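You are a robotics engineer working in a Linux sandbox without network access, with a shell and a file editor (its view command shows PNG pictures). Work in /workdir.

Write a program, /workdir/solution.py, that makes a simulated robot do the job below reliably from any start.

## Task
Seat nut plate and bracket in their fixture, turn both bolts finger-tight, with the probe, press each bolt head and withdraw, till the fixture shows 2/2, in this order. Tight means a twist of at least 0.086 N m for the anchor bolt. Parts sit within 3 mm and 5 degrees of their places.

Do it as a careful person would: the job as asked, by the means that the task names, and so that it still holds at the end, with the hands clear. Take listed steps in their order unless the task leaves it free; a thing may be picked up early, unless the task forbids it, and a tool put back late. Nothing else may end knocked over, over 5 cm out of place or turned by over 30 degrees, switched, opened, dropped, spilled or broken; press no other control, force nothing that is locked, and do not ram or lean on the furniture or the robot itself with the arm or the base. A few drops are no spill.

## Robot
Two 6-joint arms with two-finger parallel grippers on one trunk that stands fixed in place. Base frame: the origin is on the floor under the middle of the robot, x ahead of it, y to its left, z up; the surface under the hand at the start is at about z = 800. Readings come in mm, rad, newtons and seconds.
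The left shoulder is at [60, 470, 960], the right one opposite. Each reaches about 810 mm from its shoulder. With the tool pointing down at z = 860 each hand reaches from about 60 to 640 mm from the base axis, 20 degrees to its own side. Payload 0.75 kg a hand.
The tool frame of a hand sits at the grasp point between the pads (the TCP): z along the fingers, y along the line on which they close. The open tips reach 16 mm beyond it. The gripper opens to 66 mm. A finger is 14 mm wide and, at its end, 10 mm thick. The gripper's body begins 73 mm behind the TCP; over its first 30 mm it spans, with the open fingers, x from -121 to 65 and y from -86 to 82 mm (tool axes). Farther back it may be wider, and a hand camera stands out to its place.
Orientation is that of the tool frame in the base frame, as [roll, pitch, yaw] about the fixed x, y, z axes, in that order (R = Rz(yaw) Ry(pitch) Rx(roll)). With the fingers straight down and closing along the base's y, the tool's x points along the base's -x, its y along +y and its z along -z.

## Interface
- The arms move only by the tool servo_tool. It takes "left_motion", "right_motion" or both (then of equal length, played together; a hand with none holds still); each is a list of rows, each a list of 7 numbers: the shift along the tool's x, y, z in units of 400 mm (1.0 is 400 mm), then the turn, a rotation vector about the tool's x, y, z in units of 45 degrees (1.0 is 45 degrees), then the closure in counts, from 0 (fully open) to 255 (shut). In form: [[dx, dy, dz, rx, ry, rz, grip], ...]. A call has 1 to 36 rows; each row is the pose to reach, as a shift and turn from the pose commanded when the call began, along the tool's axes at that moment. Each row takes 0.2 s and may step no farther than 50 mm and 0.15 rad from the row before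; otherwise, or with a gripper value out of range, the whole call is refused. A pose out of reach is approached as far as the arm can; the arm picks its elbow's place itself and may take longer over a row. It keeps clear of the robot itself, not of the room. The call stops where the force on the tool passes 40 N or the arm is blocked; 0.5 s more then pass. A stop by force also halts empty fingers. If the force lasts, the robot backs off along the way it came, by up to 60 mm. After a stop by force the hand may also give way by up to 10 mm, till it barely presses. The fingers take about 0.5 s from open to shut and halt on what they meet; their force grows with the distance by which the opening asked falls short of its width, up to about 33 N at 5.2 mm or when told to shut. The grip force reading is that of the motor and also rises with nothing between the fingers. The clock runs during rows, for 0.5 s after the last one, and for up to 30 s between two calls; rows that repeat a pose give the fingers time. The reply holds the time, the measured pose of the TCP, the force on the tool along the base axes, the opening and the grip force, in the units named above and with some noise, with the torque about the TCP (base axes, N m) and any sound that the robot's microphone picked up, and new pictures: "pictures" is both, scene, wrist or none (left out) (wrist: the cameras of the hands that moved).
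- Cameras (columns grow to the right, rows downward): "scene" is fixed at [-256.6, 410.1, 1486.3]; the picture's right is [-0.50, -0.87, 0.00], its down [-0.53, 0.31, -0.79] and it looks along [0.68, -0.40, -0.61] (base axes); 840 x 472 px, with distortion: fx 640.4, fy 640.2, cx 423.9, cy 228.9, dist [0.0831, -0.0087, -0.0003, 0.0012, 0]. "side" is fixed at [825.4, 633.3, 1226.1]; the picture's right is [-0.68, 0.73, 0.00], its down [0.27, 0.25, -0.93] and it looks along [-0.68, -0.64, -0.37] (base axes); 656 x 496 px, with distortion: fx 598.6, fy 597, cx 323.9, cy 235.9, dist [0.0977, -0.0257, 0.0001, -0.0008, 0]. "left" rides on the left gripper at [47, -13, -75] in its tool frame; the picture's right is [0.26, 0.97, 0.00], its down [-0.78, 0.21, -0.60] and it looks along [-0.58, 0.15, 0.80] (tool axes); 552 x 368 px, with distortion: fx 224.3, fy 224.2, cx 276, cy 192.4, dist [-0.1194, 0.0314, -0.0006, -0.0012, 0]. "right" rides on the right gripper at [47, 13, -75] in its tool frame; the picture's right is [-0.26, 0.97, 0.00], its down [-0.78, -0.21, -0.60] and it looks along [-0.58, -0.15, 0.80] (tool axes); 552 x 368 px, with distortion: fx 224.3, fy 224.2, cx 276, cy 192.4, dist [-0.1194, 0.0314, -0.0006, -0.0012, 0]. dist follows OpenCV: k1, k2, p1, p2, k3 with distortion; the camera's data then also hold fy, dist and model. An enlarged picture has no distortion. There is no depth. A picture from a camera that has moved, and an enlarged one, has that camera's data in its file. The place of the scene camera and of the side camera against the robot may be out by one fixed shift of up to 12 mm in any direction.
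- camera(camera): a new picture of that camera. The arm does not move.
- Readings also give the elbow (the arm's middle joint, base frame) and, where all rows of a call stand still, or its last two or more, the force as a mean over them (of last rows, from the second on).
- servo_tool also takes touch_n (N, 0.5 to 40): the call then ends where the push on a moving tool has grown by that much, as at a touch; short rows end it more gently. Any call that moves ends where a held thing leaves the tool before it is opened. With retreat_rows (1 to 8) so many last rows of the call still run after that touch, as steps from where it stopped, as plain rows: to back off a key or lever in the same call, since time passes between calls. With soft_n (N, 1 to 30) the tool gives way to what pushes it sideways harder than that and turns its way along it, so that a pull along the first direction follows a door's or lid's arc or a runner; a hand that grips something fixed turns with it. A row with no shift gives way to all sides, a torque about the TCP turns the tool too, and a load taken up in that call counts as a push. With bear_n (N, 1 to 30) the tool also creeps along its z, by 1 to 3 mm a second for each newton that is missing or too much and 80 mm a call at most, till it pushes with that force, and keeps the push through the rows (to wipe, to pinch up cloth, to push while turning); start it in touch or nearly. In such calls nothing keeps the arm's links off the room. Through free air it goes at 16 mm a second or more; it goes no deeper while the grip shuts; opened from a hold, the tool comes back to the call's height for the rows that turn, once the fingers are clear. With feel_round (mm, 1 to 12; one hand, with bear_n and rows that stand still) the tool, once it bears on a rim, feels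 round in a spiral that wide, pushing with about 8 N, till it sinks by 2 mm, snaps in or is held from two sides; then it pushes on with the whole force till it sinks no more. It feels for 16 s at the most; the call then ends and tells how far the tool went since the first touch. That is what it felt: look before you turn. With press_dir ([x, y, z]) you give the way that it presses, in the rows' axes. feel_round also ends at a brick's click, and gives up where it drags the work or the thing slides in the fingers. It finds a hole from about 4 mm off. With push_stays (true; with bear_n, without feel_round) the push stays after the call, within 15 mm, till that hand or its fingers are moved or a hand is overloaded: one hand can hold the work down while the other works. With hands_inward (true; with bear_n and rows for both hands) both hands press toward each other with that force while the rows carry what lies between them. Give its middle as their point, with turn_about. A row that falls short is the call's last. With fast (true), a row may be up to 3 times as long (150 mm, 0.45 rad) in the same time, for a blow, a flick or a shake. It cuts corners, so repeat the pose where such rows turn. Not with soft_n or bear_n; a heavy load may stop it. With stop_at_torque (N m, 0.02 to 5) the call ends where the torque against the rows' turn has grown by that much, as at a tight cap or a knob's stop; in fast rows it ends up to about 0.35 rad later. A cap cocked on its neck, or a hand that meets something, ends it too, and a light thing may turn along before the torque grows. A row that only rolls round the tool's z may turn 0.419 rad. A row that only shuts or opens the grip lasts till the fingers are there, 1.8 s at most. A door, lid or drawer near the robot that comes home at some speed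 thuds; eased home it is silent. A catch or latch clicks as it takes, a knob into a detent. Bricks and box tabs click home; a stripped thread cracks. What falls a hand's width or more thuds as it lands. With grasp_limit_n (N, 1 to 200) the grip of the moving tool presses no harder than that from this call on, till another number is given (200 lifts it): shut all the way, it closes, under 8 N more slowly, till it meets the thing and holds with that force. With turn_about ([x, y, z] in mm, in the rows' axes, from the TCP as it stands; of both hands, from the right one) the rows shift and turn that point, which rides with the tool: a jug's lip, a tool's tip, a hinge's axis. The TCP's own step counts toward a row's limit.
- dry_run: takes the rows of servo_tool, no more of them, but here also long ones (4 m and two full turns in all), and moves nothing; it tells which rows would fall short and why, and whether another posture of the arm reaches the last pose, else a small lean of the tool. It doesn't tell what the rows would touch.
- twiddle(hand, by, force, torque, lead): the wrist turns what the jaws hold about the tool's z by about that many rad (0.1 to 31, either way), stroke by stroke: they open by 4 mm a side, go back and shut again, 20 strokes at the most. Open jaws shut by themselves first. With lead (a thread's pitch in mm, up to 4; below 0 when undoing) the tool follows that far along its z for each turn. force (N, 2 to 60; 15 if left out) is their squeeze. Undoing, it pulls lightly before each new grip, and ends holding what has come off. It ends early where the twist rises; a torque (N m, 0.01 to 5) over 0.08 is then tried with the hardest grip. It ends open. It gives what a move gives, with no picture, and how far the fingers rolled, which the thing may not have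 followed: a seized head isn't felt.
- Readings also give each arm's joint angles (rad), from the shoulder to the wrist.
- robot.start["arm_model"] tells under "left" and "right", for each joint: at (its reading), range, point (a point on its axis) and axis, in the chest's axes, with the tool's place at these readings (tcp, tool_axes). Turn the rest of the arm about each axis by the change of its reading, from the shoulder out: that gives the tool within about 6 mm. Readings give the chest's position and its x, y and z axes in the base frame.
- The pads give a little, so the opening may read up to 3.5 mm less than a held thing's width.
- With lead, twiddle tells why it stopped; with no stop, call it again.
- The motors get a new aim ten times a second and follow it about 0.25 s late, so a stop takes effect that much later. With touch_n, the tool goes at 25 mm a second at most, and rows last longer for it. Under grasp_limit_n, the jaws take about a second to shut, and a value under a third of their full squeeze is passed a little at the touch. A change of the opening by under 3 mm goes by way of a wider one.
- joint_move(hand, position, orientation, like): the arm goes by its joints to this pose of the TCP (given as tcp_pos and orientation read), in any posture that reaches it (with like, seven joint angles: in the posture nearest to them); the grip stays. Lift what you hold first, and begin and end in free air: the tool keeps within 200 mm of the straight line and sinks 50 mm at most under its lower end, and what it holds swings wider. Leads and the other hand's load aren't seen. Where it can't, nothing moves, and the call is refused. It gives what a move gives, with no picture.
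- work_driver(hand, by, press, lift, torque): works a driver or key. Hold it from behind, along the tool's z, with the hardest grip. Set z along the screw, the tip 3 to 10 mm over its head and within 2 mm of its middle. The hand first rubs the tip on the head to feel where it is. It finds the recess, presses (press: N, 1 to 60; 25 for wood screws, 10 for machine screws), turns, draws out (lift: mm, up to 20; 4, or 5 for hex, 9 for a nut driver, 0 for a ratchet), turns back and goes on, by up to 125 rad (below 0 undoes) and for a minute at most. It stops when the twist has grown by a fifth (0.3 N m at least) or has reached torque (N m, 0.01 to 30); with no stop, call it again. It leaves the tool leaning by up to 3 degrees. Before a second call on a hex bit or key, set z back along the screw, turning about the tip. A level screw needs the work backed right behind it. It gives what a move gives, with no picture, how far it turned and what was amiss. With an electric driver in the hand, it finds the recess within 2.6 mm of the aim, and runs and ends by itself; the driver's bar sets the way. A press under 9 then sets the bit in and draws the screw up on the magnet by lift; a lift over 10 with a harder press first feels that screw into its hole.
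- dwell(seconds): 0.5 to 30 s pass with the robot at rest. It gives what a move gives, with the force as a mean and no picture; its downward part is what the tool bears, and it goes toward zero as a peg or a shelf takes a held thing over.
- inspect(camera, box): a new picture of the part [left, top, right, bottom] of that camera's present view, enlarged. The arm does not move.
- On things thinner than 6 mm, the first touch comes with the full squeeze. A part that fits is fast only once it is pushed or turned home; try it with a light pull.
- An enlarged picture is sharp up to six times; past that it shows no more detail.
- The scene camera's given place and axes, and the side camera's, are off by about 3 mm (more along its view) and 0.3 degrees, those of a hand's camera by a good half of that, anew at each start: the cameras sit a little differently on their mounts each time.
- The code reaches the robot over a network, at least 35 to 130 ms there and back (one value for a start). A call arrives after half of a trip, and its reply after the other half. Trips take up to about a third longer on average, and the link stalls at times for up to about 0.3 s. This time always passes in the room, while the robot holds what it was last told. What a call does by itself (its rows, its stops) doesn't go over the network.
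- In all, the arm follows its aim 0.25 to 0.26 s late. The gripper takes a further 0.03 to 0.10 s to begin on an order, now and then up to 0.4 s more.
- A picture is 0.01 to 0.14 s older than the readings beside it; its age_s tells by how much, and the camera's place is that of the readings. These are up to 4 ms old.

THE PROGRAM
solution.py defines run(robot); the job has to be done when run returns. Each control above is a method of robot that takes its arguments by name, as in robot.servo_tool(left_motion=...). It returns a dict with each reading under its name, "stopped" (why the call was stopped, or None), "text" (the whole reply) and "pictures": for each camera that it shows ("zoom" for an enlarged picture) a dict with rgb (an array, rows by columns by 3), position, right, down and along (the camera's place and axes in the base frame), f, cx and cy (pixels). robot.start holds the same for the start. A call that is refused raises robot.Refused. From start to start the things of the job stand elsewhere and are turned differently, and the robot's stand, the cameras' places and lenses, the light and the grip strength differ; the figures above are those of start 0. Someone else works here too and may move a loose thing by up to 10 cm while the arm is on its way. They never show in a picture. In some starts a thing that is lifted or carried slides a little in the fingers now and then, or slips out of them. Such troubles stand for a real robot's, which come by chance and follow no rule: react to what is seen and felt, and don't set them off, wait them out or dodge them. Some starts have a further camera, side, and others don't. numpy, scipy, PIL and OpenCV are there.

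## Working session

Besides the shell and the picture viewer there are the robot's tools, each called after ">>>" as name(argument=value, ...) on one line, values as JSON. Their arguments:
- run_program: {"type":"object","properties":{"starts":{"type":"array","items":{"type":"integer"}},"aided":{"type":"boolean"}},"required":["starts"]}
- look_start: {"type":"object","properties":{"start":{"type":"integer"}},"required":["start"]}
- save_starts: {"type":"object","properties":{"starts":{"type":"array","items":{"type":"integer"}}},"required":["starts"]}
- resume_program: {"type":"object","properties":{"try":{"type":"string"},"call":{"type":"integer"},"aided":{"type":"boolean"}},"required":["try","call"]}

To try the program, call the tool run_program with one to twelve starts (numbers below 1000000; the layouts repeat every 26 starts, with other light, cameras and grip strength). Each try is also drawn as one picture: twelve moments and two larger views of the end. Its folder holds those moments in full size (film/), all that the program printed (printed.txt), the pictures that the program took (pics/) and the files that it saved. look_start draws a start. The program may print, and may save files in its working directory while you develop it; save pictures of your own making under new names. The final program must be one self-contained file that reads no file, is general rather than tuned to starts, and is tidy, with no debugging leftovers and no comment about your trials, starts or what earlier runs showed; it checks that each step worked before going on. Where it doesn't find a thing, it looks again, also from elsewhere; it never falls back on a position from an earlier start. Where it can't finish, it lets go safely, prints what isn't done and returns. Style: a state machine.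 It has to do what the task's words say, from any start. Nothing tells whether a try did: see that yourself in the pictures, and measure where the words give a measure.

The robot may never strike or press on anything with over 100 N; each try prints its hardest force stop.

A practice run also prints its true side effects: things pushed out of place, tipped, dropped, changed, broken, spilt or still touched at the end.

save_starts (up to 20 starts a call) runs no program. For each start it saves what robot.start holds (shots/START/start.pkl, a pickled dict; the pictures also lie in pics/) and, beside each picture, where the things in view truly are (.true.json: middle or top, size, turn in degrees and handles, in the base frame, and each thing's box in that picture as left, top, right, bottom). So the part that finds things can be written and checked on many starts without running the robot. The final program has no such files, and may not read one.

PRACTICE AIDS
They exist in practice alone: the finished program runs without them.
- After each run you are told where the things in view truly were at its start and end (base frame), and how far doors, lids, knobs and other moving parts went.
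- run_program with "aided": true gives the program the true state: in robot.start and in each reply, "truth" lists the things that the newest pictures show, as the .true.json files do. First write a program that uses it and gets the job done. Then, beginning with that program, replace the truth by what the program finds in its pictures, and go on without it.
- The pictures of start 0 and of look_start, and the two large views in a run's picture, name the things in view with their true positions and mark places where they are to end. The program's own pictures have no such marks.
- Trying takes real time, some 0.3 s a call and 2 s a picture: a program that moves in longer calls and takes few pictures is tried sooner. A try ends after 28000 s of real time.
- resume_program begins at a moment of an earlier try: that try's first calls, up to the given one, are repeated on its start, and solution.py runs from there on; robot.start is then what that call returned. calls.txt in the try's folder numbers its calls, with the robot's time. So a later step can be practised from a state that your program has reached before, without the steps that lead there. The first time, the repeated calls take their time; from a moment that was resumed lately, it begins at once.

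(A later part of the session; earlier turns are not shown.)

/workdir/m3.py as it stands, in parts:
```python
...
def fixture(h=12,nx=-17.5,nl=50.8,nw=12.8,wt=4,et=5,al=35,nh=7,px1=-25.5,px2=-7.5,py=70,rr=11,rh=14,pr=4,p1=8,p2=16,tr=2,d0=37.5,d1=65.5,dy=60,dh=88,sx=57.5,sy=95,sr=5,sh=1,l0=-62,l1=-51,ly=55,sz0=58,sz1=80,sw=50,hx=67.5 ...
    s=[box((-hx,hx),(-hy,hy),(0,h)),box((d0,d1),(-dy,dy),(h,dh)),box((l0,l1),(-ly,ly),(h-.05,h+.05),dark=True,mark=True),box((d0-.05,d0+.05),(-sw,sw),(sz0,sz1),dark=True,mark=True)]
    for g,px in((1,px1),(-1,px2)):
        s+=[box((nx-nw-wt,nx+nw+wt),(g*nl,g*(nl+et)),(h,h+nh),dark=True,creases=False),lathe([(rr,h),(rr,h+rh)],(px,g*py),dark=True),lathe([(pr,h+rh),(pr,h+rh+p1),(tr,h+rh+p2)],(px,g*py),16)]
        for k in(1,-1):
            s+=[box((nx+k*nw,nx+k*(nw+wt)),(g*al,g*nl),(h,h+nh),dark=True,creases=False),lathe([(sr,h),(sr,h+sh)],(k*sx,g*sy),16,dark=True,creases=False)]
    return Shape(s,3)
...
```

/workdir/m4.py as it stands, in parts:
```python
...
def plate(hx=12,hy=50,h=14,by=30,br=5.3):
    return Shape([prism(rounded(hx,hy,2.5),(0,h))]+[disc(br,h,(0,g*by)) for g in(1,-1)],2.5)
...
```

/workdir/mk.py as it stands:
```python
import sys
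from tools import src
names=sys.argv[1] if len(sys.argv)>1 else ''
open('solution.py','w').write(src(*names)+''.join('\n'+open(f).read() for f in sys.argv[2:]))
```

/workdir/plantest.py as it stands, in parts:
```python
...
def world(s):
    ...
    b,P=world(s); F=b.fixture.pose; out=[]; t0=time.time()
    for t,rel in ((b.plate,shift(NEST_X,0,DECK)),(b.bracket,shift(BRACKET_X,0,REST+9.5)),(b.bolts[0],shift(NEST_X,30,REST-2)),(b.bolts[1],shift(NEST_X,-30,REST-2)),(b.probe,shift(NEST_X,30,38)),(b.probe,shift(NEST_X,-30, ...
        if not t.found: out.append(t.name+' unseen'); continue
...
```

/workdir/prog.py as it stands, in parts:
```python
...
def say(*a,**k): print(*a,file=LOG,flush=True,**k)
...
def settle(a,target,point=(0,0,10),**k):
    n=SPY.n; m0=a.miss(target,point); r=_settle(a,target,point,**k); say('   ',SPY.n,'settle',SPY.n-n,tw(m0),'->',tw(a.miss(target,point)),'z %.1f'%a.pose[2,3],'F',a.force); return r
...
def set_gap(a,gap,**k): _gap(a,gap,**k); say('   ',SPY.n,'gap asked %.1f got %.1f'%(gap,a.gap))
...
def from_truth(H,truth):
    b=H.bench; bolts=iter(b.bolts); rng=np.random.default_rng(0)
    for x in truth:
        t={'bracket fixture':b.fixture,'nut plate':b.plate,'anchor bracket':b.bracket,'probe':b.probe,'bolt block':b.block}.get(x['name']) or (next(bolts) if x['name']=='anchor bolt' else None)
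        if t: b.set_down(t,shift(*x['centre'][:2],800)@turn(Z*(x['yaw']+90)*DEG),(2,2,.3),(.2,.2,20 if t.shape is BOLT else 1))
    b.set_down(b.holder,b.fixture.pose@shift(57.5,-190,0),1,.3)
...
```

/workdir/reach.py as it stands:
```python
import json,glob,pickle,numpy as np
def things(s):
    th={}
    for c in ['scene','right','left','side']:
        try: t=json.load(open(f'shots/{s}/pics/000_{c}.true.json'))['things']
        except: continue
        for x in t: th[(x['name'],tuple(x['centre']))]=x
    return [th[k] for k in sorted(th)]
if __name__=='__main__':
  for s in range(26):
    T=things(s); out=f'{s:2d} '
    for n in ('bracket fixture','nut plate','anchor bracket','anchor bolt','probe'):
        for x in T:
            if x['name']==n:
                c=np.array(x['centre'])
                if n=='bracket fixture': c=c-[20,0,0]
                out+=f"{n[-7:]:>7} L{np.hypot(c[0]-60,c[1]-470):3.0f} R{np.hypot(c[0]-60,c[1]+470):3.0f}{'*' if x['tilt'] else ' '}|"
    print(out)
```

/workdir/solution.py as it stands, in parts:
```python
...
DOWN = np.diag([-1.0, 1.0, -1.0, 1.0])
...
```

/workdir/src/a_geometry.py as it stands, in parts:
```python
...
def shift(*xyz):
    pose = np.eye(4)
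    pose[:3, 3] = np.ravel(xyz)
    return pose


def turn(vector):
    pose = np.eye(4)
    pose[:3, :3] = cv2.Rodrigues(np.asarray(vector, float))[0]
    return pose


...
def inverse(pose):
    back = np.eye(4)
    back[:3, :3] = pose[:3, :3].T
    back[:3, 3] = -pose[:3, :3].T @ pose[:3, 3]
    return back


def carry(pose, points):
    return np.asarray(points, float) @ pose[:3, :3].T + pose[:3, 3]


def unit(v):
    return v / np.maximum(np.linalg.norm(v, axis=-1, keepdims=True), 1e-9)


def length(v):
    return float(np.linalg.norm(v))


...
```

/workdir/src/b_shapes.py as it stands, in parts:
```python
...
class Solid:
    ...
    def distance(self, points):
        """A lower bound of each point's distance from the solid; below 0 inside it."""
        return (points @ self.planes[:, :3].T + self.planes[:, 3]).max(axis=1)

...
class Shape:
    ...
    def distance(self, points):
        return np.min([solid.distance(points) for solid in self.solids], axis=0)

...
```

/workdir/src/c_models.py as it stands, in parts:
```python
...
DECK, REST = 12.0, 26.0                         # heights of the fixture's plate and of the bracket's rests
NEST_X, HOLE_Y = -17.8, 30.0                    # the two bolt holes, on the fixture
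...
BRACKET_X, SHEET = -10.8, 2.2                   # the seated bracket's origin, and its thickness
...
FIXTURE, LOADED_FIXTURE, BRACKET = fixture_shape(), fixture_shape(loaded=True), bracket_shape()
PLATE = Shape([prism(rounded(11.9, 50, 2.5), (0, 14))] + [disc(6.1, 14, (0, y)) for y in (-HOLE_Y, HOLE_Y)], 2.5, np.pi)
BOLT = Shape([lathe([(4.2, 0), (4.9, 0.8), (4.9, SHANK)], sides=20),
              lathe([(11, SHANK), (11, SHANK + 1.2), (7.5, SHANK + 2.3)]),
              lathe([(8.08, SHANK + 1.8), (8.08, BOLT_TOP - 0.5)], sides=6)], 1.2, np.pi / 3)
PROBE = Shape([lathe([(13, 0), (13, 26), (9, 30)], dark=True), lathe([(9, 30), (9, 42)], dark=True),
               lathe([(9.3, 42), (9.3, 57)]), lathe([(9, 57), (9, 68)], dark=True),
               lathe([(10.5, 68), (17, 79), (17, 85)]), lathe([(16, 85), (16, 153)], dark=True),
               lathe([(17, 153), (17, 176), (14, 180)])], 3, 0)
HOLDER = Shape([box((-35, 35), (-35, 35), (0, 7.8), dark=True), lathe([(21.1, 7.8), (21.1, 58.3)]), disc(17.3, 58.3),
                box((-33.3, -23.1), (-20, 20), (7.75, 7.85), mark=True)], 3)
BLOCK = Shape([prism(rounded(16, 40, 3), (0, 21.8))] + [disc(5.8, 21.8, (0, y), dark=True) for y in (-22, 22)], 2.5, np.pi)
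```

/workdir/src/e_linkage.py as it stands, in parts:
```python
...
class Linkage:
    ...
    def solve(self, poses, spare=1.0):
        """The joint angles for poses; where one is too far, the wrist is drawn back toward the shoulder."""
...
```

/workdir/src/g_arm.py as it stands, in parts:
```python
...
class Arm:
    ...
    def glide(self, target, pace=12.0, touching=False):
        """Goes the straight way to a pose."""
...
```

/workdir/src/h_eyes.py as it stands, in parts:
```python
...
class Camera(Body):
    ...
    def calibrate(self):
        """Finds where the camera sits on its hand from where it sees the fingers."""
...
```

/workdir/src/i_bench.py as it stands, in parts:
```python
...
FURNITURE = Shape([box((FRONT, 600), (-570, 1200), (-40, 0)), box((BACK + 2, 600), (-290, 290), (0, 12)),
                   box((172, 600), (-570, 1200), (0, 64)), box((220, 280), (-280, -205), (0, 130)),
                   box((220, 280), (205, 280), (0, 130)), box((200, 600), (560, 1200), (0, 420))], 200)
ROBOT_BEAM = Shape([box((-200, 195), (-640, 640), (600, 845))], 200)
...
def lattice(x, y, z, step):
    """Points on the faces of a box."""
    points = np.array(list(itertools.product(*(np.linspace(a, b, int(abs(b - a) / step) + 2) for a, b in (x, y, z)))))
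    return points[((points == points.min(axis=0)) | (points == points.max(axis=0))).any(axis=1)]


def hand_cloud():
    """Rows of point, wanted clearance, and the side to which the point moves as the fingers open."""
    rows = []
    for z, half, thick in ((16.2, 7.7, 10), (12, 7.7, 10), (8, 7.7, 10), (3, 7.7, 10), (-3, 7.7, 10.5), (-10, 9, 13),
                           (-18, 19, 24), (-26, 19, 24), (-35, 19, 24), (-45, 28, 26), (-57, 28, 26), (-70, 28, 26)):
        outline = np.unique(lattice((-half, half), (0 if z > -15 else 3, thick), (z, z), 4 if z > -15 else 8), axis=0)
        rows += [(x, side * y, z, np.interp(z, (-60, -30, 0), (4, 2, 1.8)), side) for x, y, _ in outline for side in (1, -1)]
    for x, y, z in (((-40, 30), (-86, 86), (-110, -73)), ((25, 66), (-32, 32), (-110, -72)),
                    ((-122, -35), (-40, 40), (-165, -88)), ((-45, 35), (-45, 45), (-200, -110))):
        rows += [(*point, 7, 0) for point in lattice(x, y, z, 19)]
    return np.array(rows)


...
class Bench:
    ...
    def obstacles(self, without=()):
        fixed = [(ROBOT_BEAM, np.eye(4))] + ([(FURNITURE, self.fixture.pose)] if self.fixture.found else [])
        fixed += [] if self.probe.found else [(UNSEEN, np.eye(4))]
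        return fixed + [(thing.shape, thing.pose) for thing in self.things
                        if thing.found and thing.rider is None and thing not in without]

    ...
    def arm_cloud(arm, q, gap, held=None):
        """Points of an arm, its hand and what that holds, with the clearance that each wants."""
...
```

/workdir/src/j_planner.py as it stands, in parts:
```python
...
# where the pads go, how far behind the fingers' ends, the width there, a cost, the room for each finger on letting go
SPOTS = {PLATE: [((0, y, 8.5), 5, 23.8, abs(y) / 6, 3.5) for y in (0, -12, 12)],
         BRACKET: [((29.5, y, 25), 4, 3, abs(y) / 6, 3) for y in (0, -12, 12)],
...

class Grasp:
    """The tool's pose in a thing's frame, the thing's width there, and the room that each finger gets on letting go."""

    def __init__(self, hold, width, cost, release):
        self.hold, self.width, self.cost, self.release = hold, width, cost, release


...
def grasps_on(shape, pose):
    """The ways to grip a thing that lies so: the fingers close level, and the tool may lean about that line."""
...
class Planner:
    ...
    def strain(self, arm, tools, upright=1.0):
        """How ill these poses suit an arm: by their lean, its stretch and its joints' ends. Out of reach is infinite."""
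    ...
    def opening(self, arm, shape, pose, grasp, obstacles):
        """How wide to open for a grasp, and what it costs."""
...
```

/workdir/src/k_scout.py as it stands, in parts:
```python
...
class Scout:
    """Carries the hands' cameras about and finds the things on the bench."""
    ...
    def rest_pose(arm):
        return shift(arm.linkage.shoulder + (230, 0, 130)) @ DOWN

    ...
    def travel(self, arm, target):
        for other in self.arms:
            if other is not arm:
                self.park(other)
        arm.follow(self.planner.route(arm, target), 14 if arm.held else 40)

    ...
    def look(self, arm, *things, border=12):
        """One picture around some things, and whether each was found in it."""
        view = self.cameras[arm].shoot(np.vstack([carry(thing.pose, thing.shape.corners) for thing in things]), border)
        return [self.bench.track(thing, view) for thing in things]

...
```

View /workdir/start0/pics/000_scene.png

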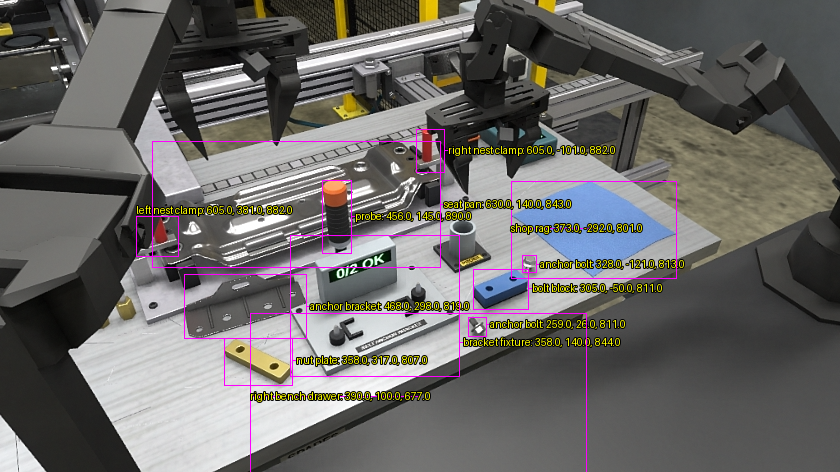

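View /workdir/start0/pics/000_side.png

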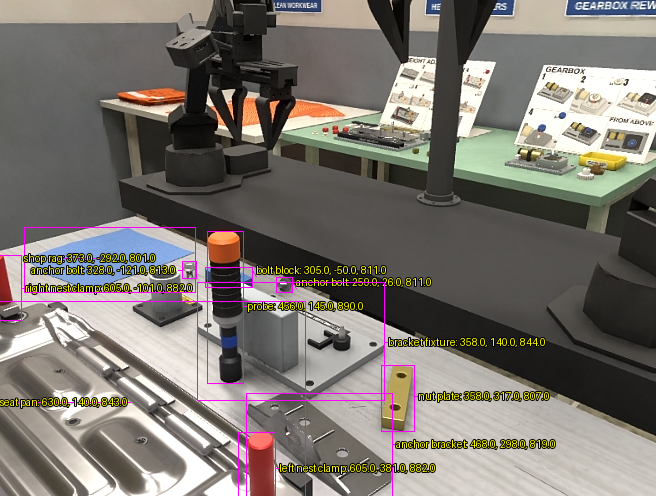

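```bash
cd /workdir; python - <<'E'
from reach import things
import numpy as np
for s in range(26):
    T=things(s); F=[x for x in T if x['name']=='bracket fixture'][0]; c=np.array(F['centre'][:2])
    out=f"{s:2d} F{c.astype(int)}"
    for x in T:
        n={'nut plate':'N','anchor bracket':'B','anchor bolt':'b','probe':'P','bolt block':'K'}.get(x['name'])
        if n: out+=f" {n}({x['centre'][0]-c[0]:.0f},{x['centre'][1]-c[1]:.0f}|{x['yaw']:.0f}{'/%d'%x['tilt'] if x['tilt'] else ''})"
    print(out)
print(things(0))
E
```

```text
 0 F[358 140] b(-99,-114|131/112) b(-30,-261|-2) B(110,158|-97) K(-53,-190|-90) N(0,177|-150) P(98,5|-64)
 1 F[408 -10] b(-111,12|58) b(106,-66|123) B(5,271|145) K(-53,-190|-90) N(-61,139|-143) P(80,-240|-152)
 2 F[407 -10] b(-59,-294|30) b(99,-296|133) B(7,284|-71) K(-52,-190|-90) N(-113,90|-91) P(5,-265|158)
 3 F[358  40] b(-95,-113|119) b(85,-90|125) B(-20,288|48) K(-53,-190|-90) N(-98,98|106) P(114,103|96)
 4 F[358  90] b(-109,-92|80) b(-9,-132|124) B(64,257|-121) K(-53,-190|-90) N(-72,229|-140) P(107,-109|-140)
 5 F[358  40] b(-60,-269|-167) b(5,-246|-82) B(45,217|-110) K(-53,-190|-90) N(-77,213|145) P(-85,20|-43)
 6 F[458  40] b(-106,40|-33) b(34,-121|-46) B(-6,308|-56) K(-53,-190|-90) N(54,164|-10) P(-56,-293|76)
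 7 F[357 -60] b(103,-210|-118) b(113,-101|127) B(68,236|-80) K(-52,-190|-90) N(-67,210|-119) P(117,-38|59)
 8 F[358 140] b(-47,-312|66) b(-11,-168|18) B(81,245|-122) K(-53,-190|-90) N(106,-87|-68) P(7,-261|139)
 9 F[358  90] b(8,-155|150) b(116,32|-17) B(72,278|-103) K(-53,-190|-90) N(-90,112|-83) P(-53,-279|141)
10 F[358 240] b(8,-144|-75) b(104,-11|103) B(90,254|-98) K(-53,-190|-90) N(-26,164|28) P(-51,-303|-99)
11 F[358 -10] b(-66,-307|-22) b(87,-267|-70) B(40,317|-83) K(-53,-190|-90) N(-103,27|107) P(100,104|-78)
12 F[357 -10] b(-99,-113|134) b(-39,-294|45) B(62,262|83) K(-52,-190|-90) N(-51,187|41) P(22,-299|23)
13 F[457 -10] b(-17,150|109/180) b(74,-94|-48) B(61,241|-94) K(-52,-190|-90) N(-42,314|72) P(31,-271|40)
14 F[358 140] b(-105,20|20) b(94,-136|-130) B(59,256|107) N(-50,209|-112) P(107,-77|-162)
15 F[ 357 -160] b(2,-144|170) b(144,-13|24) B(74,159|124) K(-52,-190|-90) N(110,323|1) P(139,-102|-19)
16 F[ 407 -210] b(119,-40|-132) b(128,-185|-67) B(71,290|-68) K(-52,-190|-90) N(-54,163|-178) P(-96,-33|-2)
17 F[458 -60] b(-36,112|50) b(-12,-137|21) B(79,275|-80) K(-53,-190|-90) N(-46,298|52) P(59,-96|92/44)
18 F[358  40] b(78,101|-126) b(97,-268|171) B(39,295|59) K(-53,-190|-90) N(-73,188|83) P(90,-96|138)
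19 F[ 357 -160] b(16,-255|-83) b(147,41|-30) B(-5,340|-65) K(-52,-190|-90) N(63,179|-5) P(-87,144|58)
20 F[ 357 -160] b(-93,87|1) b(7,-269|-13) B(64,246|108) K(-52,-190|-90) N(-27,228|84) P(122,-26|109)
21 F[358  90] b(18,-270|150) b(113,26|3) B(-4,263|-11) K(-53,-190|-90) N(-66,162|35) P(-68,-272|22)
22 F[358 140] b(-97,-174|-26) b(38,-262|107) B(-23,271|-80) K(-53,-190|-90) N(-98,105|-84) P(114,-84|-11)
23 F[358  90] b(-13,118|-105) b(146,-196|-56) B(120,163|90) K(-53,-190|-90) N(-30,207|122) P(82,-267|-106)
24 F[458  40] b(-67,-280|-102/15) b(3,-127|143) B(60,325|-131) K(-43,-238|-108) N(-68,170|-28) P(104,137|-16)
25 F[358 140] b(29,-284|130) b(124,44|62) B(-48,353|-75) K(-53,-190|-90) N(20,149|177) P(103,-7|-81/49)
[{'name': 'anchor bolt', 'centre': [259.0, 26.0, 811.0], 'size': [22.0, 22.0, 26.0], 'yaw': 131.0, 'tilt': 112, 'foot_top_z': [793.0, 830.0], 'box': [276, 277, 292, 292]}, {'name': 'anchor bolt', 'centre': [328.0, -121.0, 813.0], 'size': [22.0, 22.0, 26.0], 'yaw': -2.0, 'tilt': 0, 'foot_top_z': [800.0, 826.0], 'box': [182, 261, 196, 278]}, {'name': 'anchor bracket', 'centre': [468.0, 298.0, 819.0], 'size': [170.0, 62.0, 38.0], 'yaw': -97.0, 'tilt': 0, 'foot_top_z': [800.0, 838.0], 'box': [246, 393, 392, 499]}, {'name': 'bolt block', 'centre': [305.0, -50.0, 811.0], 'size': [80.0, 32.0, 22.0], 'yaw': -90.0, 'tilt': 0, 'foot_top_z': [800.0, 822.0], 'box': [205, 267, 252, 287]}, {'name': 'bracket fixture', 'centre': [358.0, 140.0, 844.0], 'size': [210.0, 135.0, 88.0], 'yaw': -90.0, 'tilt': 0, 'foot_top_z': [800.0, 888.0], 'box': [197, 282, 384, 400]}, {'name': 'left nest clamp', 'centre': [605.0, 381.0, 882.0], 'handles': [[605.0, 374.0, 904.0]], 'moves': 'turns', 'axis': [0.0, 0.0, -1.0], 'pivot': [605.0, 414.0, 862.0], 'now': 0.0, 'shut_open': [0.0, 100.0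], 'box': [238, 432, 275, 499]}, {'name': 'nut plate', 'centre': [358.0, 317.0, 807.0], 'size': [100.0, 24.0, 14.0], 'yaw': -150.0, 'tilt': 0, 'foot_top_z': [800.0, 814.0], 'box': [381, 365, 414, 431]}, {'name': 'probe', 'centre': [456.0, 145.0, 890.0], 'size': [34.0, 34.0, 180.0], 'yaw': -64.0, 'tilt': 0, 'foot_top_z': [800.0, 980.0], 'box': [207, 231, 243, 383]}, {'name': 'right bench drawer', 'centre': [390.0, 100.0, 677.0], 'handles': [[207.0, 100.0, 700.0]], 'moves': 'slides', 'axis': [-1.0, 0.0, 0.0], 'now': 0.0, 'shut_open': [0.0, 330.0]}, {'name': 'right nest clamp', 'centre': [605.0, -101.0, 882.0], 'handles': [[605.0, -94.0, 904.0]], 'moves': 'turns', 'axis': [0.0, 0.0, 1.0], 'pivot': [605.0, -134.0, 862.0], 'now': 0.0, 'shut_open': [0.0, 100.0], 'box': [-21, 255, 21, 320]}, {'name': 'seat pan', 'centre': [630.0, 140.0, 843.0], 'size': [486.0, 187.0, 36.0], 'yaw': -90.0, 'tilt': 0, 'foot_top_z': [825.0, 861.0], 'box': [-30, 301, 305, 505]}, {'name': 'shop rag', 'centre': [373.0, -292.0, 801.0], 'corners': [[476.0, -382.0, 801.0], [461.0, -185.0, 801.0], [263.0, -199.0, 801.0], [278.0, -396.0, 801.0]], 'top_z': 802.0, 'box': [24, 227, 195, 292]}]
```

```bash
cd /workdir; cat > pt2.py <<'E'
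from plantest import *
np.set_printoptions(precision=1)
def why(P,arm,tool,gap,obs):
    out=[]
    for pose in (tool, tool @ shift(0, 0, -18), tool @ shift(0, 0, -45), shift(0, 0, 25) @ tool):
        pts,w=P.bench.arm_cloud(arm,arm.linkage.solve(pose),gap)
        r=[]
        for sh,po in obs:
            d=sh.distance(carry(inverse(po),pts))-w; i=d.argmin()
            r.append((d[i],NM.get(sh,'?'),carry(inverse(pose),pts[i]).round()))
        out.append(min(r,key=lambda x:x[0]))
    return ' ; '.join('%.1f %s %s'%x for x in out)
NM={FIXTURE:'fix',LOADED_FIXTURE:'fixL',PLATE:'plate',BRACKET:'bracket',BOLT:'bolt',PROBE:'probe',HOLDER:'holder',BLOCK:'block',FURNITURE:'furn',ROBOT_BEAM:'beam'}
if __name__=='__main__':
  for s in map(int,sys.argv[1:]):
    b,P=world(s); F=b.fixture.pose; b.plate.local=F@shift(NEST_X,0,DECK)
    t=b.bracket; goal=F@shift(BRACKET_X,0,REST+9.5); obs=b.obstacles([t]); print('==',s)
    for arm in P.arms:
        for g in grasps_on(t.shape,t.pose):
            if g.cost: continue
            e=P.strain(arm,goal@g.hold); a=P.strain(arm,t.pose@g.hold)
            if e<np.inf: print(arm.side,'%.1f %.1f'%(a,e),why(P,arm,goal@g.hold,9,obs), P.opening(arm,t.shape,t.pose,g,obs))
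E
python pt2.py 0 1 2>&1 | cut -c1-260
```

```text
== 0
left inf 8.5 -10.7 fix [  4.  28. -35.] ; -10.3 fix [  4.  28. -18.] ; 0.7 fix [  2.  17. -10.] ; -7.3 fix [ 19.  28. -18.] (inf, None)
left 6.0 6.6 -10.7 fix [ 11.  28. -35.] ; -10.3 fix [ 11.  28. -18.] ; 1.7 fix [  9.  17. -10.] ; -2.3 fix [ 19.  21. -18.] (inf, None)
left 4.5 4.8 -10.7 fix [ 19.  28. -35.] ; -10.3 fix [ 19.  28. -18.] ; 3.8 fix [-4. 14. 16.] ; 2.7 fix [ 19.  22. -18.] (inf, None)
left 3.2 3.2 -10.4 fix [ 19.  28. -26.] ; -3.7 fix [ 19.  28. -18.] ; 3.8 fix [ 0. 14. 16.] ; -3.6 probe [-40.  86. -73.] (inf, None)
left 2.1 1.9 -10.3 fix [ 19.  29. -18.] ; -6.8 probe [-40.  86. -73.] ; 3.8 fix [ 8. 14. 16.] ; -8.0 probe [-40.  69. -73.] (inf, None)
left 1.3 1.0 -15.5 probe [-40.  86. -91.] ; -16.0 probe [-40.  86. -73.] ; 6.0 fix [ 8. 14. 16.] ; -12.6 probe [-22.  86. -73.] (inf, None)
left 0.6 0.5 -16.9 probe [-22.  86. -91.] ; -17.0 probe [-22.  86. -73.] ; 4.9 probe [-22.  69. -73.] ; -13.4 probe [-23.  86. -73.] (inf, None)
left 0.2 0.1 -15.8 probe [ -5.  86. -92.] ; -15.9 probe [ -5.  86. -73.] ; 3.1 probe [ -5.  69. -73.] ; -16.4 probe [ -5.  86. -73.] (inf, None)
left 0.1 0.0 -13.8 probe [ 13.  86. -92.] ; -13.8 probe [ 13.  86. -73.] ; 3.7 probe [ -5.  69. -73.] ; -13.8 probe [ 13.  86. -73.] (inf, None)
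left 0.2 0.1 -14.2 probe [ 13.  86. -91.] ; -14.2 probe [ 13.  86. -73.] ; 4.2 probe [ 12.  69. -73.] ; -15.4 probe [ 13.  86. -73.] (inf, None)
left 0.5 0.4 -15.7 probe [ 30.  86. -92.] ; -15.8 probe [ 30.  86. -73.] ; 6.9 probe [ 30.  69. -73.] ; -11.3 probe [ 30.  69. -73.] (inf, None)
left 1.0 0.9 -9.0 probe [ 30.  86. -73.] ; -3.2 probe [ 30.  86. -73.] ; 6.0 fix [-8. 14. 16.] ; -9.7 probe [ 30.  86. -73.] (inf, None)
left 1.7 1.9 -10.3 fix [-19.  28. -18.] ; 1.0 fix [ -9.  18. -10.] ; 3.8 fix [-8. 14. 16.] ; 1.6 probe [ 30.  86. -73.] (inf, None)
left 2.6 3.4 -10.4 fix [-19.  29. -26.] ; -3.7 fix [-19.  29. -18.] ; 3.8 fix [-8. 14. 16.] ; 3.4 fix [-8. 15. -3.] (inf, None)
left 3.3 4.6 -10.4 fix [ 19. -29. -26.] ; -3.7 fix [ 19. -29. -18.] ; 3.8 fix [  0. -14.  16.] ; 3.4 fix [  8. -15.  -3.] (inf, None)
left 2.4 3.1 -10.3 fix [ 19. -28. -18.] ; 1.0 fix [  9. -18. -10.] ; 3.8 fix [  8. -14.  16.] ; -4.7 probe [-40. -86. -73.] (inf, None)
left 1.6 2.1 -11.3 probe [-40. -86. -92.] ; -11.5 probe [-40. -86. -73.] ; 6.0 fix [  8. -14.  16.] ; -7.4 probe [-40. -86. -73.] (np.float64(3.5155923219488625), 11)
left 1.0 1.6 -15.6 probe [-40. -86. -92.] ; -15.6 probe [-40. -86. -73.] ; 5.3 probe [-23. -86. -73.] ; -13.4 probe [-22. -86. -73.] (np.float64(3.8664103279450814), 11)
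left 0.5 1.2 -16.6 probe [-22. -86. -91.] ; -16.6 probe [-23. -86. -73.] ; 3.4 probe [ -5. -86. -73.] ; -14.0 probe [-23. -86. -73.] (inf, None)
left 0.3 1.0 -17.2 probe [ -5. -86. -92.] ; -17.2 probe [ -5. -86. -73.] ; 3.7 probe [-22. -86. -73.] ; -16.3 probe [ -5. -86. -73.] (inf, None)
left 0.4 0.9 -16.6 probe [ 13. -86. -92.] ; -16.6 probe [ 12. -86. -73.] ; 2.5 probe [ -5. -86. -73.] ; -15.2 probe [ 13. -86. -73.] (inf, None)
left 0.6 1.0 -15.4 probe [ 30. -86. -91.] ; -15.3 probe [ 30. -86. -73.] ; 3.3 probe [ 12. -86. -73.] ; -14.6 probe [ 13. -86. -73.] (inf, None)
left 1.1 1.4 -12.1 probe [ 30. -86. -92.] ; -12.2 probe [ 30. -86. -73.] ; 6.0 fix [ -8. -14.  16.] ; -11.5 probe [ 30. -86. -73.] (inf, None)
left 1.8 2.0 -10.3 fix [-19. -29. -18.] ; 1.0 fix [ -9. -18. -10.] ; 3.8 fix [ -8. -14.  16.] ; -7.8 probe [ 30. -86. -73.] (inf, None)
left 2.7 3.0 -10.4 fix [-19. -28. -26.] ; -3.7 fix [-19. -28. -18.] ; 3.8 fix [ -8. -14.  16.] ; 3.4 fix [ -8. -15.  -3.] (inf, None)
left inf 4.2 -10.7 fix [-19. -28. -35.] ; -10.3 fix [-19. -28. -18.] ; 3.8 fix [ -8. -14.  16.] ; 2.7 fix [-19. -22. -18.] (inf, None)
left inf 5.7 -10.7 fix [-19. -28. -35.] ; -10.3 fix [-19. -28. -18.] ; 1.7 fix [ -9. -17. -10.] ; -2.3 fix [-19. -21. -18.] (inf, None)
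right inf 4.5 -10.4 fix [-19.  28. -26.] ; -3.7 fix [-19.  28. -18.] ; 3.8 fix [-8. 14. 16.] ; 3.4 fix [-8. 15. -3.] (inf, None)
right inf 4.6 -10.7 fix [-19.  28. -35.] ; -10.3 fix [-19.  28. -18.] ; 1.7 holder [-122.   24.  -88.] ; 2.7 fix [-19.  21. -18.] (inf, None)
right inf 5.6 -24.1 holder [-122.   40. -134.] ; -22.6 holder [-122.   40. -119.] ; -24.7 holder [-122.   40.  -88.] ; -7.7 holder [-122.   24. -119.] (inf, None)
right inf 7.6 -10.7 fix [  4. -28. -35.] ; -10.3 fix [  4. -28. -18.] ; 0.7 fix [  2. -17. -10.] ; -7.3 fix [ 19. -28. -18.] (inf, None)
right inf 5.5 -10.7 fix [ 11. -28. -35.] ; -10.3 fix [ 11. -29. -18.] ; 1.7 fix [  9. -18. -10.] ; -2.3 fix [ 19. -22. -18.] (inf, None)
right inf 4.2 -10.7 fix [ 19. -28. -35.] ; -10.3 fix [ 19. -28. -18.] ; 3.8 fix [ -4. -15.  16.] ; 2.7 fix [ 19. -21. -18.] (inf, None)
right inf 3.7 -10.4 fix [ 19. -28. -26.] ; -3.7 fix [ 19. -28. -18.] ; 3.8 fix [  0. -14.  16.] ; 3.4 fix [  8. -15.  -3.] (inf, None)
== 1
left inf 8.0 -10.7 fix [  4.  29. -35.] ; -10.3 fix [  4.  29. -18.] ; 0.7 fix [  2.  18. -10.] ; -7.3 fix [ 19.  28. -18.] (inf, None)
left inf 5.9 -10.7 fix [ 11.  28. -35.] ; -10.3 fix [ 11.  28. -18.] ; 1.7 fix [  9.  17. -10.] ; -2.3 fix [ 19.  22. -18.] (0.0, 19)
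left inf 4.2 -10.7 fix [ 19.  28. -35.] ; -10.3 fix [ 19.  28. -18.] ; 3.8 fix [-4. 14. 16.] ; 2.7 fix [ 19.  21. -18.] (0.0, 19)
left inf 2.8 -10.4 fix [ 19.  29. -26.] ; -3.7 fix [ 19.  29. -18.] ; 3.8 fix [ 0. 14. 16.] ; 3.4 fix [ 8. 15. -3.] (0.0, 19)
left inf 1.7 -10.3 fix [ 19.  28. -18.] ; 1.0 fix [  9.  18. -10.] ; 3.8 fix [ 8. 14. 16.] ; 3.8 fix [-8. 15. 16.] (0.0, 19)
left inf 1.2 -8.6 fix [ 19.  28. -18.] ; 3.3 fix [ 0. 15. -3.] ; 6.0 fix [ 8. 15. 16.] ; 3.8 fix [-8. 14. 16.] (0.0, 19)
left inf 1.4 -4.6 fix [ 19.  28. -18.] ; 3.3 fix [ 4. 15. -3.] ; 9.0 fix [ 8. 11. 16.] ; 3.8 fix [-8. 15. 16.] (0.0, 19)
left 0.4 2.4 -4.6 fix [-19. -28. -18.] ; 3.3 fix [ -8. -15.  -3.] ; 9.0 fix [ -8. -11.  16.] ; 3.8 fix [ -8. -15.  16.] (0.0, 19)
left 0.9 1.9 -8.6 fix [-19. -28. -18.] ; 3.3 fix [ -8. -15.  -3.] ; 6.0 fix [ -8. -15.  16.] ; 3.8 fix [ -8. -14.  16.] (0.0, 19)
left 1.5 2.2 -10.3 fix [-19. -28. -18.] ; 1.0 fix [ -9. -18. -10.] ; 3.8 fix [ -8. -14.  16.] ; 3.8 fix [ -8. -15.  16.] (0.0, 19)
left 2.6 3.0 -10.4 fix [-19. -29. -26.] ; -3.7 fix [-19. -29. -18.] ; 3.8 fix [ -8. -14.  16.] ; 3.4 fix [ -8. -15.  -3.] (inf, None)
left inf 4.1 -10.7 fix [-19. -28. -35.] ; -10.3 fix [-19. -28. -18.] ; 3.8 fix [ -8. -14.  16.] ; 2.7 fix [-19. -21. -18.] (inf, None)
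left inf 5.6 -10.7 fix [-19. -28. -35.] ; -10.3 fix [-19. -28. -18.] ; 1.7 fix [ -9. -17. -10.] ; -2.3 fix [-19. -22. -18.] (inf, None)
right inf 2.6 -1.2 fix [-19.  22. -18.] ; 3.5 fix [-8. 15. -3.] ; 11.2 fix [-8.  8. 16.] ; 3.8 fix [-8. 14. 16.] (1.5, 11)
right inf 1.7 -4.6 fix [-19.  28. -18.] ; 3.3 fix [-8. 15. -3.] ; 9.0 fix [-8. 11. 16.] ; 3.8 fix [-8. 15. 16.] (inf, None)
right inf 1.7 -8.6 fix [-19.  28. -18.] ; 3.3 fix [-8. 15. -3.] ; 6.0 fix [-8. 14. 16.] ; 3.8 fix [-8. 15. 16.] (inf, None)
right inf 2.2 -10.3 fix [-19.  28. -18.] ; 1.0 fix [ -9.  17. -10.] ; 3.8 fix [-8. 15. 16.] ; 3.8 fix [-8. 14. 16.] (inf, None)
right inf 3.0 -10.4 fix [-19.  28. -26.] ; -3.7 fix [-19.  29. -18.] ; -2.4 probe [-122.   40. -165.] ; 3.4 fix [-8. 15. -3.] (inf, None)
right inf 4.1 -10.7 fix [-19.  28. -35.] ; -10.3 fix [-19.  29. -18.] ; -1.2 probe [-122.   40. -150.] ; 2.7 fix [-19.  21. -18.] (inf, None)
right inf 5.6 -24.1 holder [-122.   40. -134.] ; -22.6 holder [-122.   40. -119.] ; -24.7 holder [-122.   40.  -88.] ; -7.7 holder [-122.   24. -119.] (inf, None)
right inf 8.0 -10.7 fix [  4. -28. -35.] ; -10.3 fix [  4. -29. -18.] ; -7.6 probe [  19.  -45. -200.] ; -7.3 fix [ 19. -28. -18.] (inf, None)
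right inf 6.0 -10.7 fix [ 11. -28. -35.] ; -10.3 fix [ 11. -28. -18.] ; -6.2 probe [  35.  -45. -200.] ; -2.3 fix [ 19. -22. -18.] (np.float64(2.214459362843303), 19)
right inf 4.2 -10.7 fix [ 19. -28. -35.] ; -10.3 fix [ 19. -29. -18.] ; 3.8 fix [ -4. -15.  16.] ; 2.7 fix [ 19. -21. -18.] (np.float64(0.04975214873266822), 19)
right inf 2.8 -10.4 fix [ 19. -28. -26.] ; -3.7 fix [ 19. -29. -18.] ; 3.8 fix [  0. -14.  16.] ; 3.4 fix [  8. -15.  -3.] (inf, None)
right inf 1.7 -10.3 fix [ 19. -28. -18.] ; 1.0 fix [  9. -17. -10.] ; 3.8 fix [  8. -15.  16.] ; 3.8 fix [ -8. -14.  16.] (inf, None)
right inf 1.0 -8.6 fix [ 19. -28. -18.] ; 3.3 fix [  0. -15.  -3.] ; 6.0 fix [  8. -14.  16.] ; 3.8 fix [ -8. -15.  16.] (inf, None)
right inf 0.9 -4.6 fix [ 19. -28. -18.] ; 3.3 fix [  4. -15.  -3.] ; 9.0 fix [  8. -11.  16.] ; 3.8 fix [ -8. -15.  16.] (inf, None)
right inf 1.6 -1.2 fix [ 19. -22. -18.] ; 3.5 fix [  8. -15.  -3.] ; 11.2 fix [ 8. -8. 16.] ; 3.8 fix [ -8. -14.  16.] (1.5, 11)
```

```bash
cd /workdir; cat > test6.py <<'E'
VERBOSE=False
def warm(H,arms=None):
    b=H.bench
    for a in arms or H.arms[::-1]:
        H.travel(a,shift(0,0,-110)@H.rest_pose(a)@shift(-90,0,0)); say('calib',H.cameras[a].calibrate(),H.cameras[a].local[:3,3])
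        for dx,yaw,z in ((-70,0,200),(-40,-.9,150),(-40,.9,150)):
            T=b.fixture.pose@shift(dx,0,z)@turn(Z*yaw)@DOWN
            d=(a.linkage.shoulder-T[:3,3])*[1,1,0]; 
            if length(d)>500: T=shift(unit(d)*(length(d)-500))@T
            H.travel(a,T); H.look(a,b.fixture,border=30)
def test(robot):
    H=Scout(robot); b=H.bench; from_truth(H,robot.start['truth'])
    a=H.arms[0]; warm(H,[a]); F=b.fixture.pose
    a.set_gap(0)
    for yaw in (np.pi/2,0,np.pi):
        def T(x,h): return b.fixture.pose@shift(38.8-x,0,87-h+16.2)@turn(Z*yaw)@DOWN
        H.travel(a,T(45,-20)); H.look(a,b.fixture,border=30)
        for h in (6,14,22,28,34,40,46,54,62):
            if yaw==np.pi and h>55: continue
            a.glide(T(34,h)); a.settle(T(34,h),across=1.5)
            for x in np.arange(30,-4,-4.):
                try: a.glide(T(x,h),pace=2,touching=True)
                except Stopped as e: say(e); break
                p=carry(inverse(b.fixture.pose),carry(a.pose,(0,0,16.2-h)))
                if 38.8-p[0]>x+5: break
            say('YAW %.1f h %d tool z %.1f: dist %.1f z %.1f'%(yaw,h,16.2-h,38.8-p[0],p[2]),a.force)
            a.glide(T(34,h),touching=True)
        a.glide(T(45,-20))
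E
python mk.py abcdefghijk prog.py test6.py
```

```text
(no output)
```

>>> run_program(starts=[10], aided=true)

```text
start 10: the program ran to its end; ended at 378 s after 247 calls; force stops 0; side effects: none; picture: runs/029_start10/film.png
truly, at the start (base frame, mm): nut plate middle [332.0, 404.0, 807.0], turned 28.0 degrees; anchor bracket middle [448.0, 494.0, 819.0], turned -98.0 degrees; anchor bolt middle [462.0, 229.0, 813.0], turned 103.0 degrees; anchor bolt middle [366.0, 96.0, 813.0], turned -75.0 degrees; probe middle [307.0, -63.0, 890.0], turned -99.0 degrees; bracket fixture middle [358.0, 240.0, 844.0], turned -90.0 degrees; shop rag middle [373.0, -192.0, 801.0]; left nest clamp middle [605.0, 481.0, 882.0], turned to 0.0 degrees (shut 0.0, open 100.0); battery charger plug middle [740.0, -280.0, 940.0], turned -90.0 degrees; alignment pin middle [545.0, 550.0, 827.0], turned -70.0 degrees; battery charger middle [660.0, -240.0, 823.0], turned -90.0 degrees; seat pan middle [629.0, 240.0, 843.0], turned -90.0 degrees; bolt block middle [305.0, 50.0, 811.0], turned -90.0 degrees; alignment pin middle [545.0, 585.0, 827.0], turned -90.0 degrees; battery charger cord middle [710.0, -275.0, 828.0]
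truly, at the end (base frame, mm): nut plate middle [332.0, 404.0, 807.0], turned 28.0 degrees; anchor bracket middle [448.0, 494.0, 819.0], turned -98.0 degrees; anchor bolt middle [462.0, 229.0, 813.0], turned 103.0 degrees; anchor bolt middle [366.0, 96.0, 813.0], turned -75.0 degrees; probe middle [307.0, -63.0, 890.0], turned -99.0 degrees; bracket fixture middle [358.0, 240.0, 844.0], turned -90.0 degrees; bolt block middle [305.0, 50.0, 811.0], turned -90.0 degrees; seat pan middle [629.0, 240.0, 843.0], turned -90.0 degrees; right nest clamp middle [605.0, -1.0, 882.0], turned to 0.0 degrees (shut 0.0, open 100.0); left nest clamp middle [605.0, 481.0, 882.0], turned to 0.0 degrees (shut 0.0, open 100.0); alignment pin middle [545.0, 550.0, 827.0], turned -70.0 degrees; shop rag middle [373.0, -192.0, 801.0]; alignment pin middle [545.0, 585.0, 827.0], turned -90.0 degrees
truly, parts that move: left nest clamp turns from 0 (shut) to 100 (open) degrees: 0 at the start, 0 to 0 on the way, 0 at the end; right nest clamp turns from 0 (shut) to 100 (open) degrees: 0 at the start, 0 to 0 on the way, 0 at the end; right bench drawer slides from 0 (shut) to 330 (open) mm: 0 at the start, 0 to 0 on the way, 0 at the end
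```

```bash
cd /workdir; grep -E "YAW|Trace|Error|stop" runs/029_start10/log.txt | cut -c1-200
```

```text
YAW 1.6 h 6 tool z 10.2: dist 9.1 z 85.8 [-25.7  12.6   4.2]
YAW 1.6 h 14 tool z 2.2: dist 9.1 z 85.2 [-26.1  13.3   4.6]
YAW 1.6 h 22 tool z -5.8: dist 9.1 z 85.4 [-25.3  12.3   3.8]
YAW 1.6 h 28 tool z -11.8: dist 15.4 z 84.9 [-20.3  11.8   3.5]
YAW 1.6 h 34 tool z -17.8: dist 23.1 z 85.9 [-22.2  10.7   3.7]
YAW 1.6 h 40 tool z -23.8: dist 23.0 z 86.3 [-22.5  12.1   4.2]
YAW 1.6 h 46 tool z -29.8: dist 23.3 z 86.7 [-20.4  10.2   3.1]
YAW 1.6 h 54 tool z -37.8: dist 22.9 z 86.3 [-32.7  15.8   8.7]
YAW 1.6 h 62 tool z -45.8: dist 24.8 z 86.4 [-29.6  13.4   6.6]
YAW 0.0 h 6 tool z 10.2: dist 7.6 z 86.1 [-21.3  11.2   3.9]
YAW 0.0 h 14 tool z 2.2: dist 7.3 z 86.9 [-21.9  10.3   4.8]
YAW 0.0 h 22 tool z -5.8: dist 7.5 z 87.1 [-22.1  10.9   4.3]
YAW 0.0 h 28 tool z -11.8: dist 8.3 z 85.9 [-24.   12.2   4.7]
YAW 0.0 h 34 tool z -17.8: dist 8.3 z 86.8 [-23.2  10.6   5.2]
YAW 0.0 h 40 tool z -23.8: dist 18.0 z 86.5 [-29.7  14.5   7.5]
YAW 0.0 h 46 tool z -29.8: dist 18.3 z 86.6 [-28.   11.7  10.4]
YAW 0.0 h 54 tool z -37.8: dist 18.1 z 86.9 [-33.7  16.    8.9]
YAW 0.0 h 62 tool z -45.8: dist 26.1 z 86.8 [-29.2  13.5   6.5]
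YAW 3.1 h 6 tool z 10.2: dist 7.3 z 87.0 [-20.5   8.7   1.8]
YAW 3.1 h 14 tool z 2.2: dist 7.3 z 86.6 [-20.1   9.2   4.4]
YAW 3.1 h 22 tool z -5.8: dist 7.3 z 85.8 [-17.8   9.1   4. ]
YAW 3.1 h 28 tool z -11.8: dist 8.1 z 85.3 [-25.8  13.    3.8]
YAW 3.1 h 34 tool z -17.8: dist 8.1 z 86.4 [-21.7  10.7   6. ]
YAW 3.1 h 40 tool z -23.8: dist 14.0 z 85.9 [-27.8  11.5   5. ]
YAW 3.1 h 46 tool z -29.8: dist 13.9 z 85.3 [-24.    9.1   7.9]
YAW 3.1 h 54 tool z -37.8: dist 13.8 z 85.5 [-29.1  14.4   7.3]
```

```bash
cd /workdir
python - <<'E'
import re
p='src/i_bench.py'; s=open(p).read()
a=s.index("    for z, half, thick in ((16.2"); b=s.index("    for x, y, z in (((-40, 30)")
s=s[:a]+'''    for z, half, thick in ((16.2, 7.5, 9.7), (12, 7.5, 9.7), (8, 7.5, 9.7), (3, 7.5, 9.7), (-3, 7.5, 9.7), (-8, 7.5, 9.7),
                           (-13, 8.5, 23.5), (-20, 18.5, 23.5), (-28, 18.5, 23.5), (-35, 18.5, 23.5), (-42, 27, 25.5),
                           (-56, 27, 25.5), (-70, 27, 25.5)):
        outline = np.unique(lattice((-half, half), (0 if z > -10 else 3, thick), (z, z), 4 if z > -15 else 8), axis=0)
        rows += [(x, side * y, z, np.interp(z, (-60, -30, 0), (4, 1.6, 1.6)), side) for x, y, _ in outline for side in (1, -1)]
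'''+s[b:]
open(p,'w').write(s)
p='src/j_planner.py'; s=open(p).read()
a=s.index("SPOTS = {"); b=s.index("class Grasp")
s=s[:a]+'''SPOTS = {PLATE: [((0, y, z), depth, 23.8, abs(y) / 6 + cost, 3.5)
                 for y in (0, -12, 12, -30, 30) for z, depth, cost in ((8.5, 5, 0), (9.5, 3, 1))],
         BRACKET: [((29.5, y, z), 4, 3, abs(y) / 6 + (z - 26) / 2.5, 3) for y in (0, -12, 12) for z in (26, 28, 30, 32)],
         BOLT: [((0, 0, 23.2), 3.5, 16, 0, 3.5), ((0, 0, 23.5), 2, 16, 0.7, 3.5),
                ((0, 0, 17), 4.5, 22, 3, 3), ((0, 0, 17), 3, 22, 4, 3)],
         PROBE: [((0, 0, 140), 6, 32, 0, 5), ((0, 0, 165), 6, 34, 1.5, 5), ((0, 0, 110), 6, 32, 1.5, 5)]}


'''+s[b:]
open(p,'w').write(s)
s=open('plantest.py').read()
s=s.replace("(b.bracket,shift(BRACKET_X,0,REST+9.5))","(b.bracket,shift(BRACKET_X,0,REST+12))")
open('plantest.py','w').write(s)
E
(timeout 550 python plantest.py 0 1 2 3 4 6 7 8 9 10 11 12 > /tmp/p1.txt 2>&1 &) ; timeout 550 python plantest.py 14 15 16 17 18 19 20 21 22 23 24 25 > /tmp/p2.txt 2>&1; sleep 5; cat /tmp/p1.txt /tmp/p2.txt | sed 's/nut pla/N/;s/bracket/B/;s/first b/b/;s/second /b/;s/probe/P/g'
```

```text
0 88s N: l0(0/0 w23) | B: NONE | b: NONE | b: l3(24/24 w16) | P: l2(0/0 w32) | P: l2(0/0 w32)
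1 2s N: l2(8/8 w23) | B: l6(16/16 w3) | b: l0(8/8 w16) | b: r4(24/24 w16) | P: r3(24/24 w32) | P: r2(8/8 w32)
2 3s N: l1(8/8 w23) | B: l6(16/16 w3) | b: r4(24/24 w16) | b: r1(8/8 w16) | P: r3(16/16 w32) | P: r2(8/8 w32)
3 2s N: l3(0/0 w23) | B: l2(0/0 w3) | b: l1(8/8 w16) | b: r1(8/8 w16) | P: l2(8/8 w32) | P: l2(8/8 w32)
4 2s N: l0(0/0 w23) | B: l3(0/0 w3) | b: l0(0/0 w16) | b: l1(8/8 w16) | P: l4(24/24 w32) | P: r4(24/24 w32)
6 2s N: l1(8/8 w23) | B: l5(8/8 w3) | b: l0(8/8 w16) | b: r2(16/16 w16) | P: r6(40/40 w32) | P: r4(24/24 w32)
7 3s N: l2(8/8 w23) | B: l6(16/16 w3) | b: r1(8/8 w16) | b: r3(24/24 w16) | P: r2(8/8 w32) | P: r2(8/8 w32)
8 8s N: l5(0/0 w23) | B: l3(0/0 w3) | b: r10(40/40 w22) | b: l2(8/8 w16) | P: l6(40/40 w32) | P: r5(40/40 w32)
9 2s N: l1(0/0 w23) | B: l2(0/0 w3) | b: l3(16/16 w16) | b: l0(0/0 w16) | P: r6(32/32 w32) | P: r4(24/24 w32)
10 3s N: l0(0/0 w23) | B: l3(0/0 w3) | b: l0(0/0 w16) | b: l0(8/8 w16) | P: l3(16/16 w32) | P: l3(16/16 w32)
11 2s N: r1(0/0 w23) | B: l4(8/8 w3) | b: r1(8/8 w16) | b: r0(0/0 w16) | P: l2(8/8 w32) | P: l3(16/16 w32)
12 4s N: l1(8/8 w23) | B: l4(8/8 w3) | b: r0(8/8 w16) | b: r3(24/24 w16) | P: r3(16/16 w32) | P: r2(8/8 w32)
14 7s N: l0(0/0 w23) | B: l3(0/0 w3) | b: l0(0/0 w16) | b: r9(24/24 w16) | P: l2(16/16 w32) | P: l2(16/16 w32)
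15 13s N: l6(16/16 w23)>0@-70,180 r0(0/0 w23) | B: r4(0/0 w3) | b: r0(0/0 w16) | b: NONE | P: r2(0/0 w32) | P: r2(0/0 w32)
16 14s N: r3(8/8 w23) | B: l9(16/16 w3)>0@-70,220 r3(8/8 w3) | b: r0(0/0 w16) | b: r3(8/8 w16) | P: r2(0/0 w34) | P: r2(0/0 w34)
17 27s N: l9(24/24 w23) | B: NONE | b: l3(24/24 w16) | b: r1(8/8 w16) | P: r3(16/16 w32) | P: r2(16/16 w32)
18 2s N: l0(0/0 w23) | B: l2(0/0 w3) | b: l0(0/0 w16) | b: r0(8/8 w16) | P: r4(24/24 w32) | P: r2(16/16 w32)
19 16s N: r5(8/8 w23) | B: l10(0/0 w3)>0@2,220 r6(16/16 w3) | b: r0(0/0 w16) | b: r1(8/8 w16) | P: r2(0/0 w32) | P: r2(0/0 w32)
20 22s N: r2(8/8 w23) | B: r9(24/24 w3) | b: r0(0/0 w16) | b: r0(0/0 w16) | P: r2(0/0 w32) | P: r2(0/0 w32)
21 2s N: l0(0/0 w23) | B: l2(0/0 w3) | b: r4(24/24 w16) | b: l0(0/0 w16) | P: r6(40/40 w32) | P: r4(24/24 w32)
22 2s N: l2(0/0 w23) | B: l2(0/0 w3) | b: l0(8/8 w16) | b: r3(24/24 w16) | P: l3(16/16 w32) | P: l3(16/16 w32)
23 9s N: l0(0/0 w23) | B: l3(0/0 w3) | b: l0(0/0 w16) | b: NONE | P: r6(40/40 w32) | P: r4(24/24 w32)
24 2s N: l1(8/8 w23) | B: l6(8/8 w3) | b: r4(24/24 w16) | b: r2(16/16 w16) | P: l3(16/16 w32) | P: l4(24/24 w32)
25 59s N: l1(8/8 w23) | B: l9(24/24 w3) | b: l9(32/32 w22) | b: l4(24/24 w16) | P: l2(8/8 w32) | P: l2(8/8 w32)
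```

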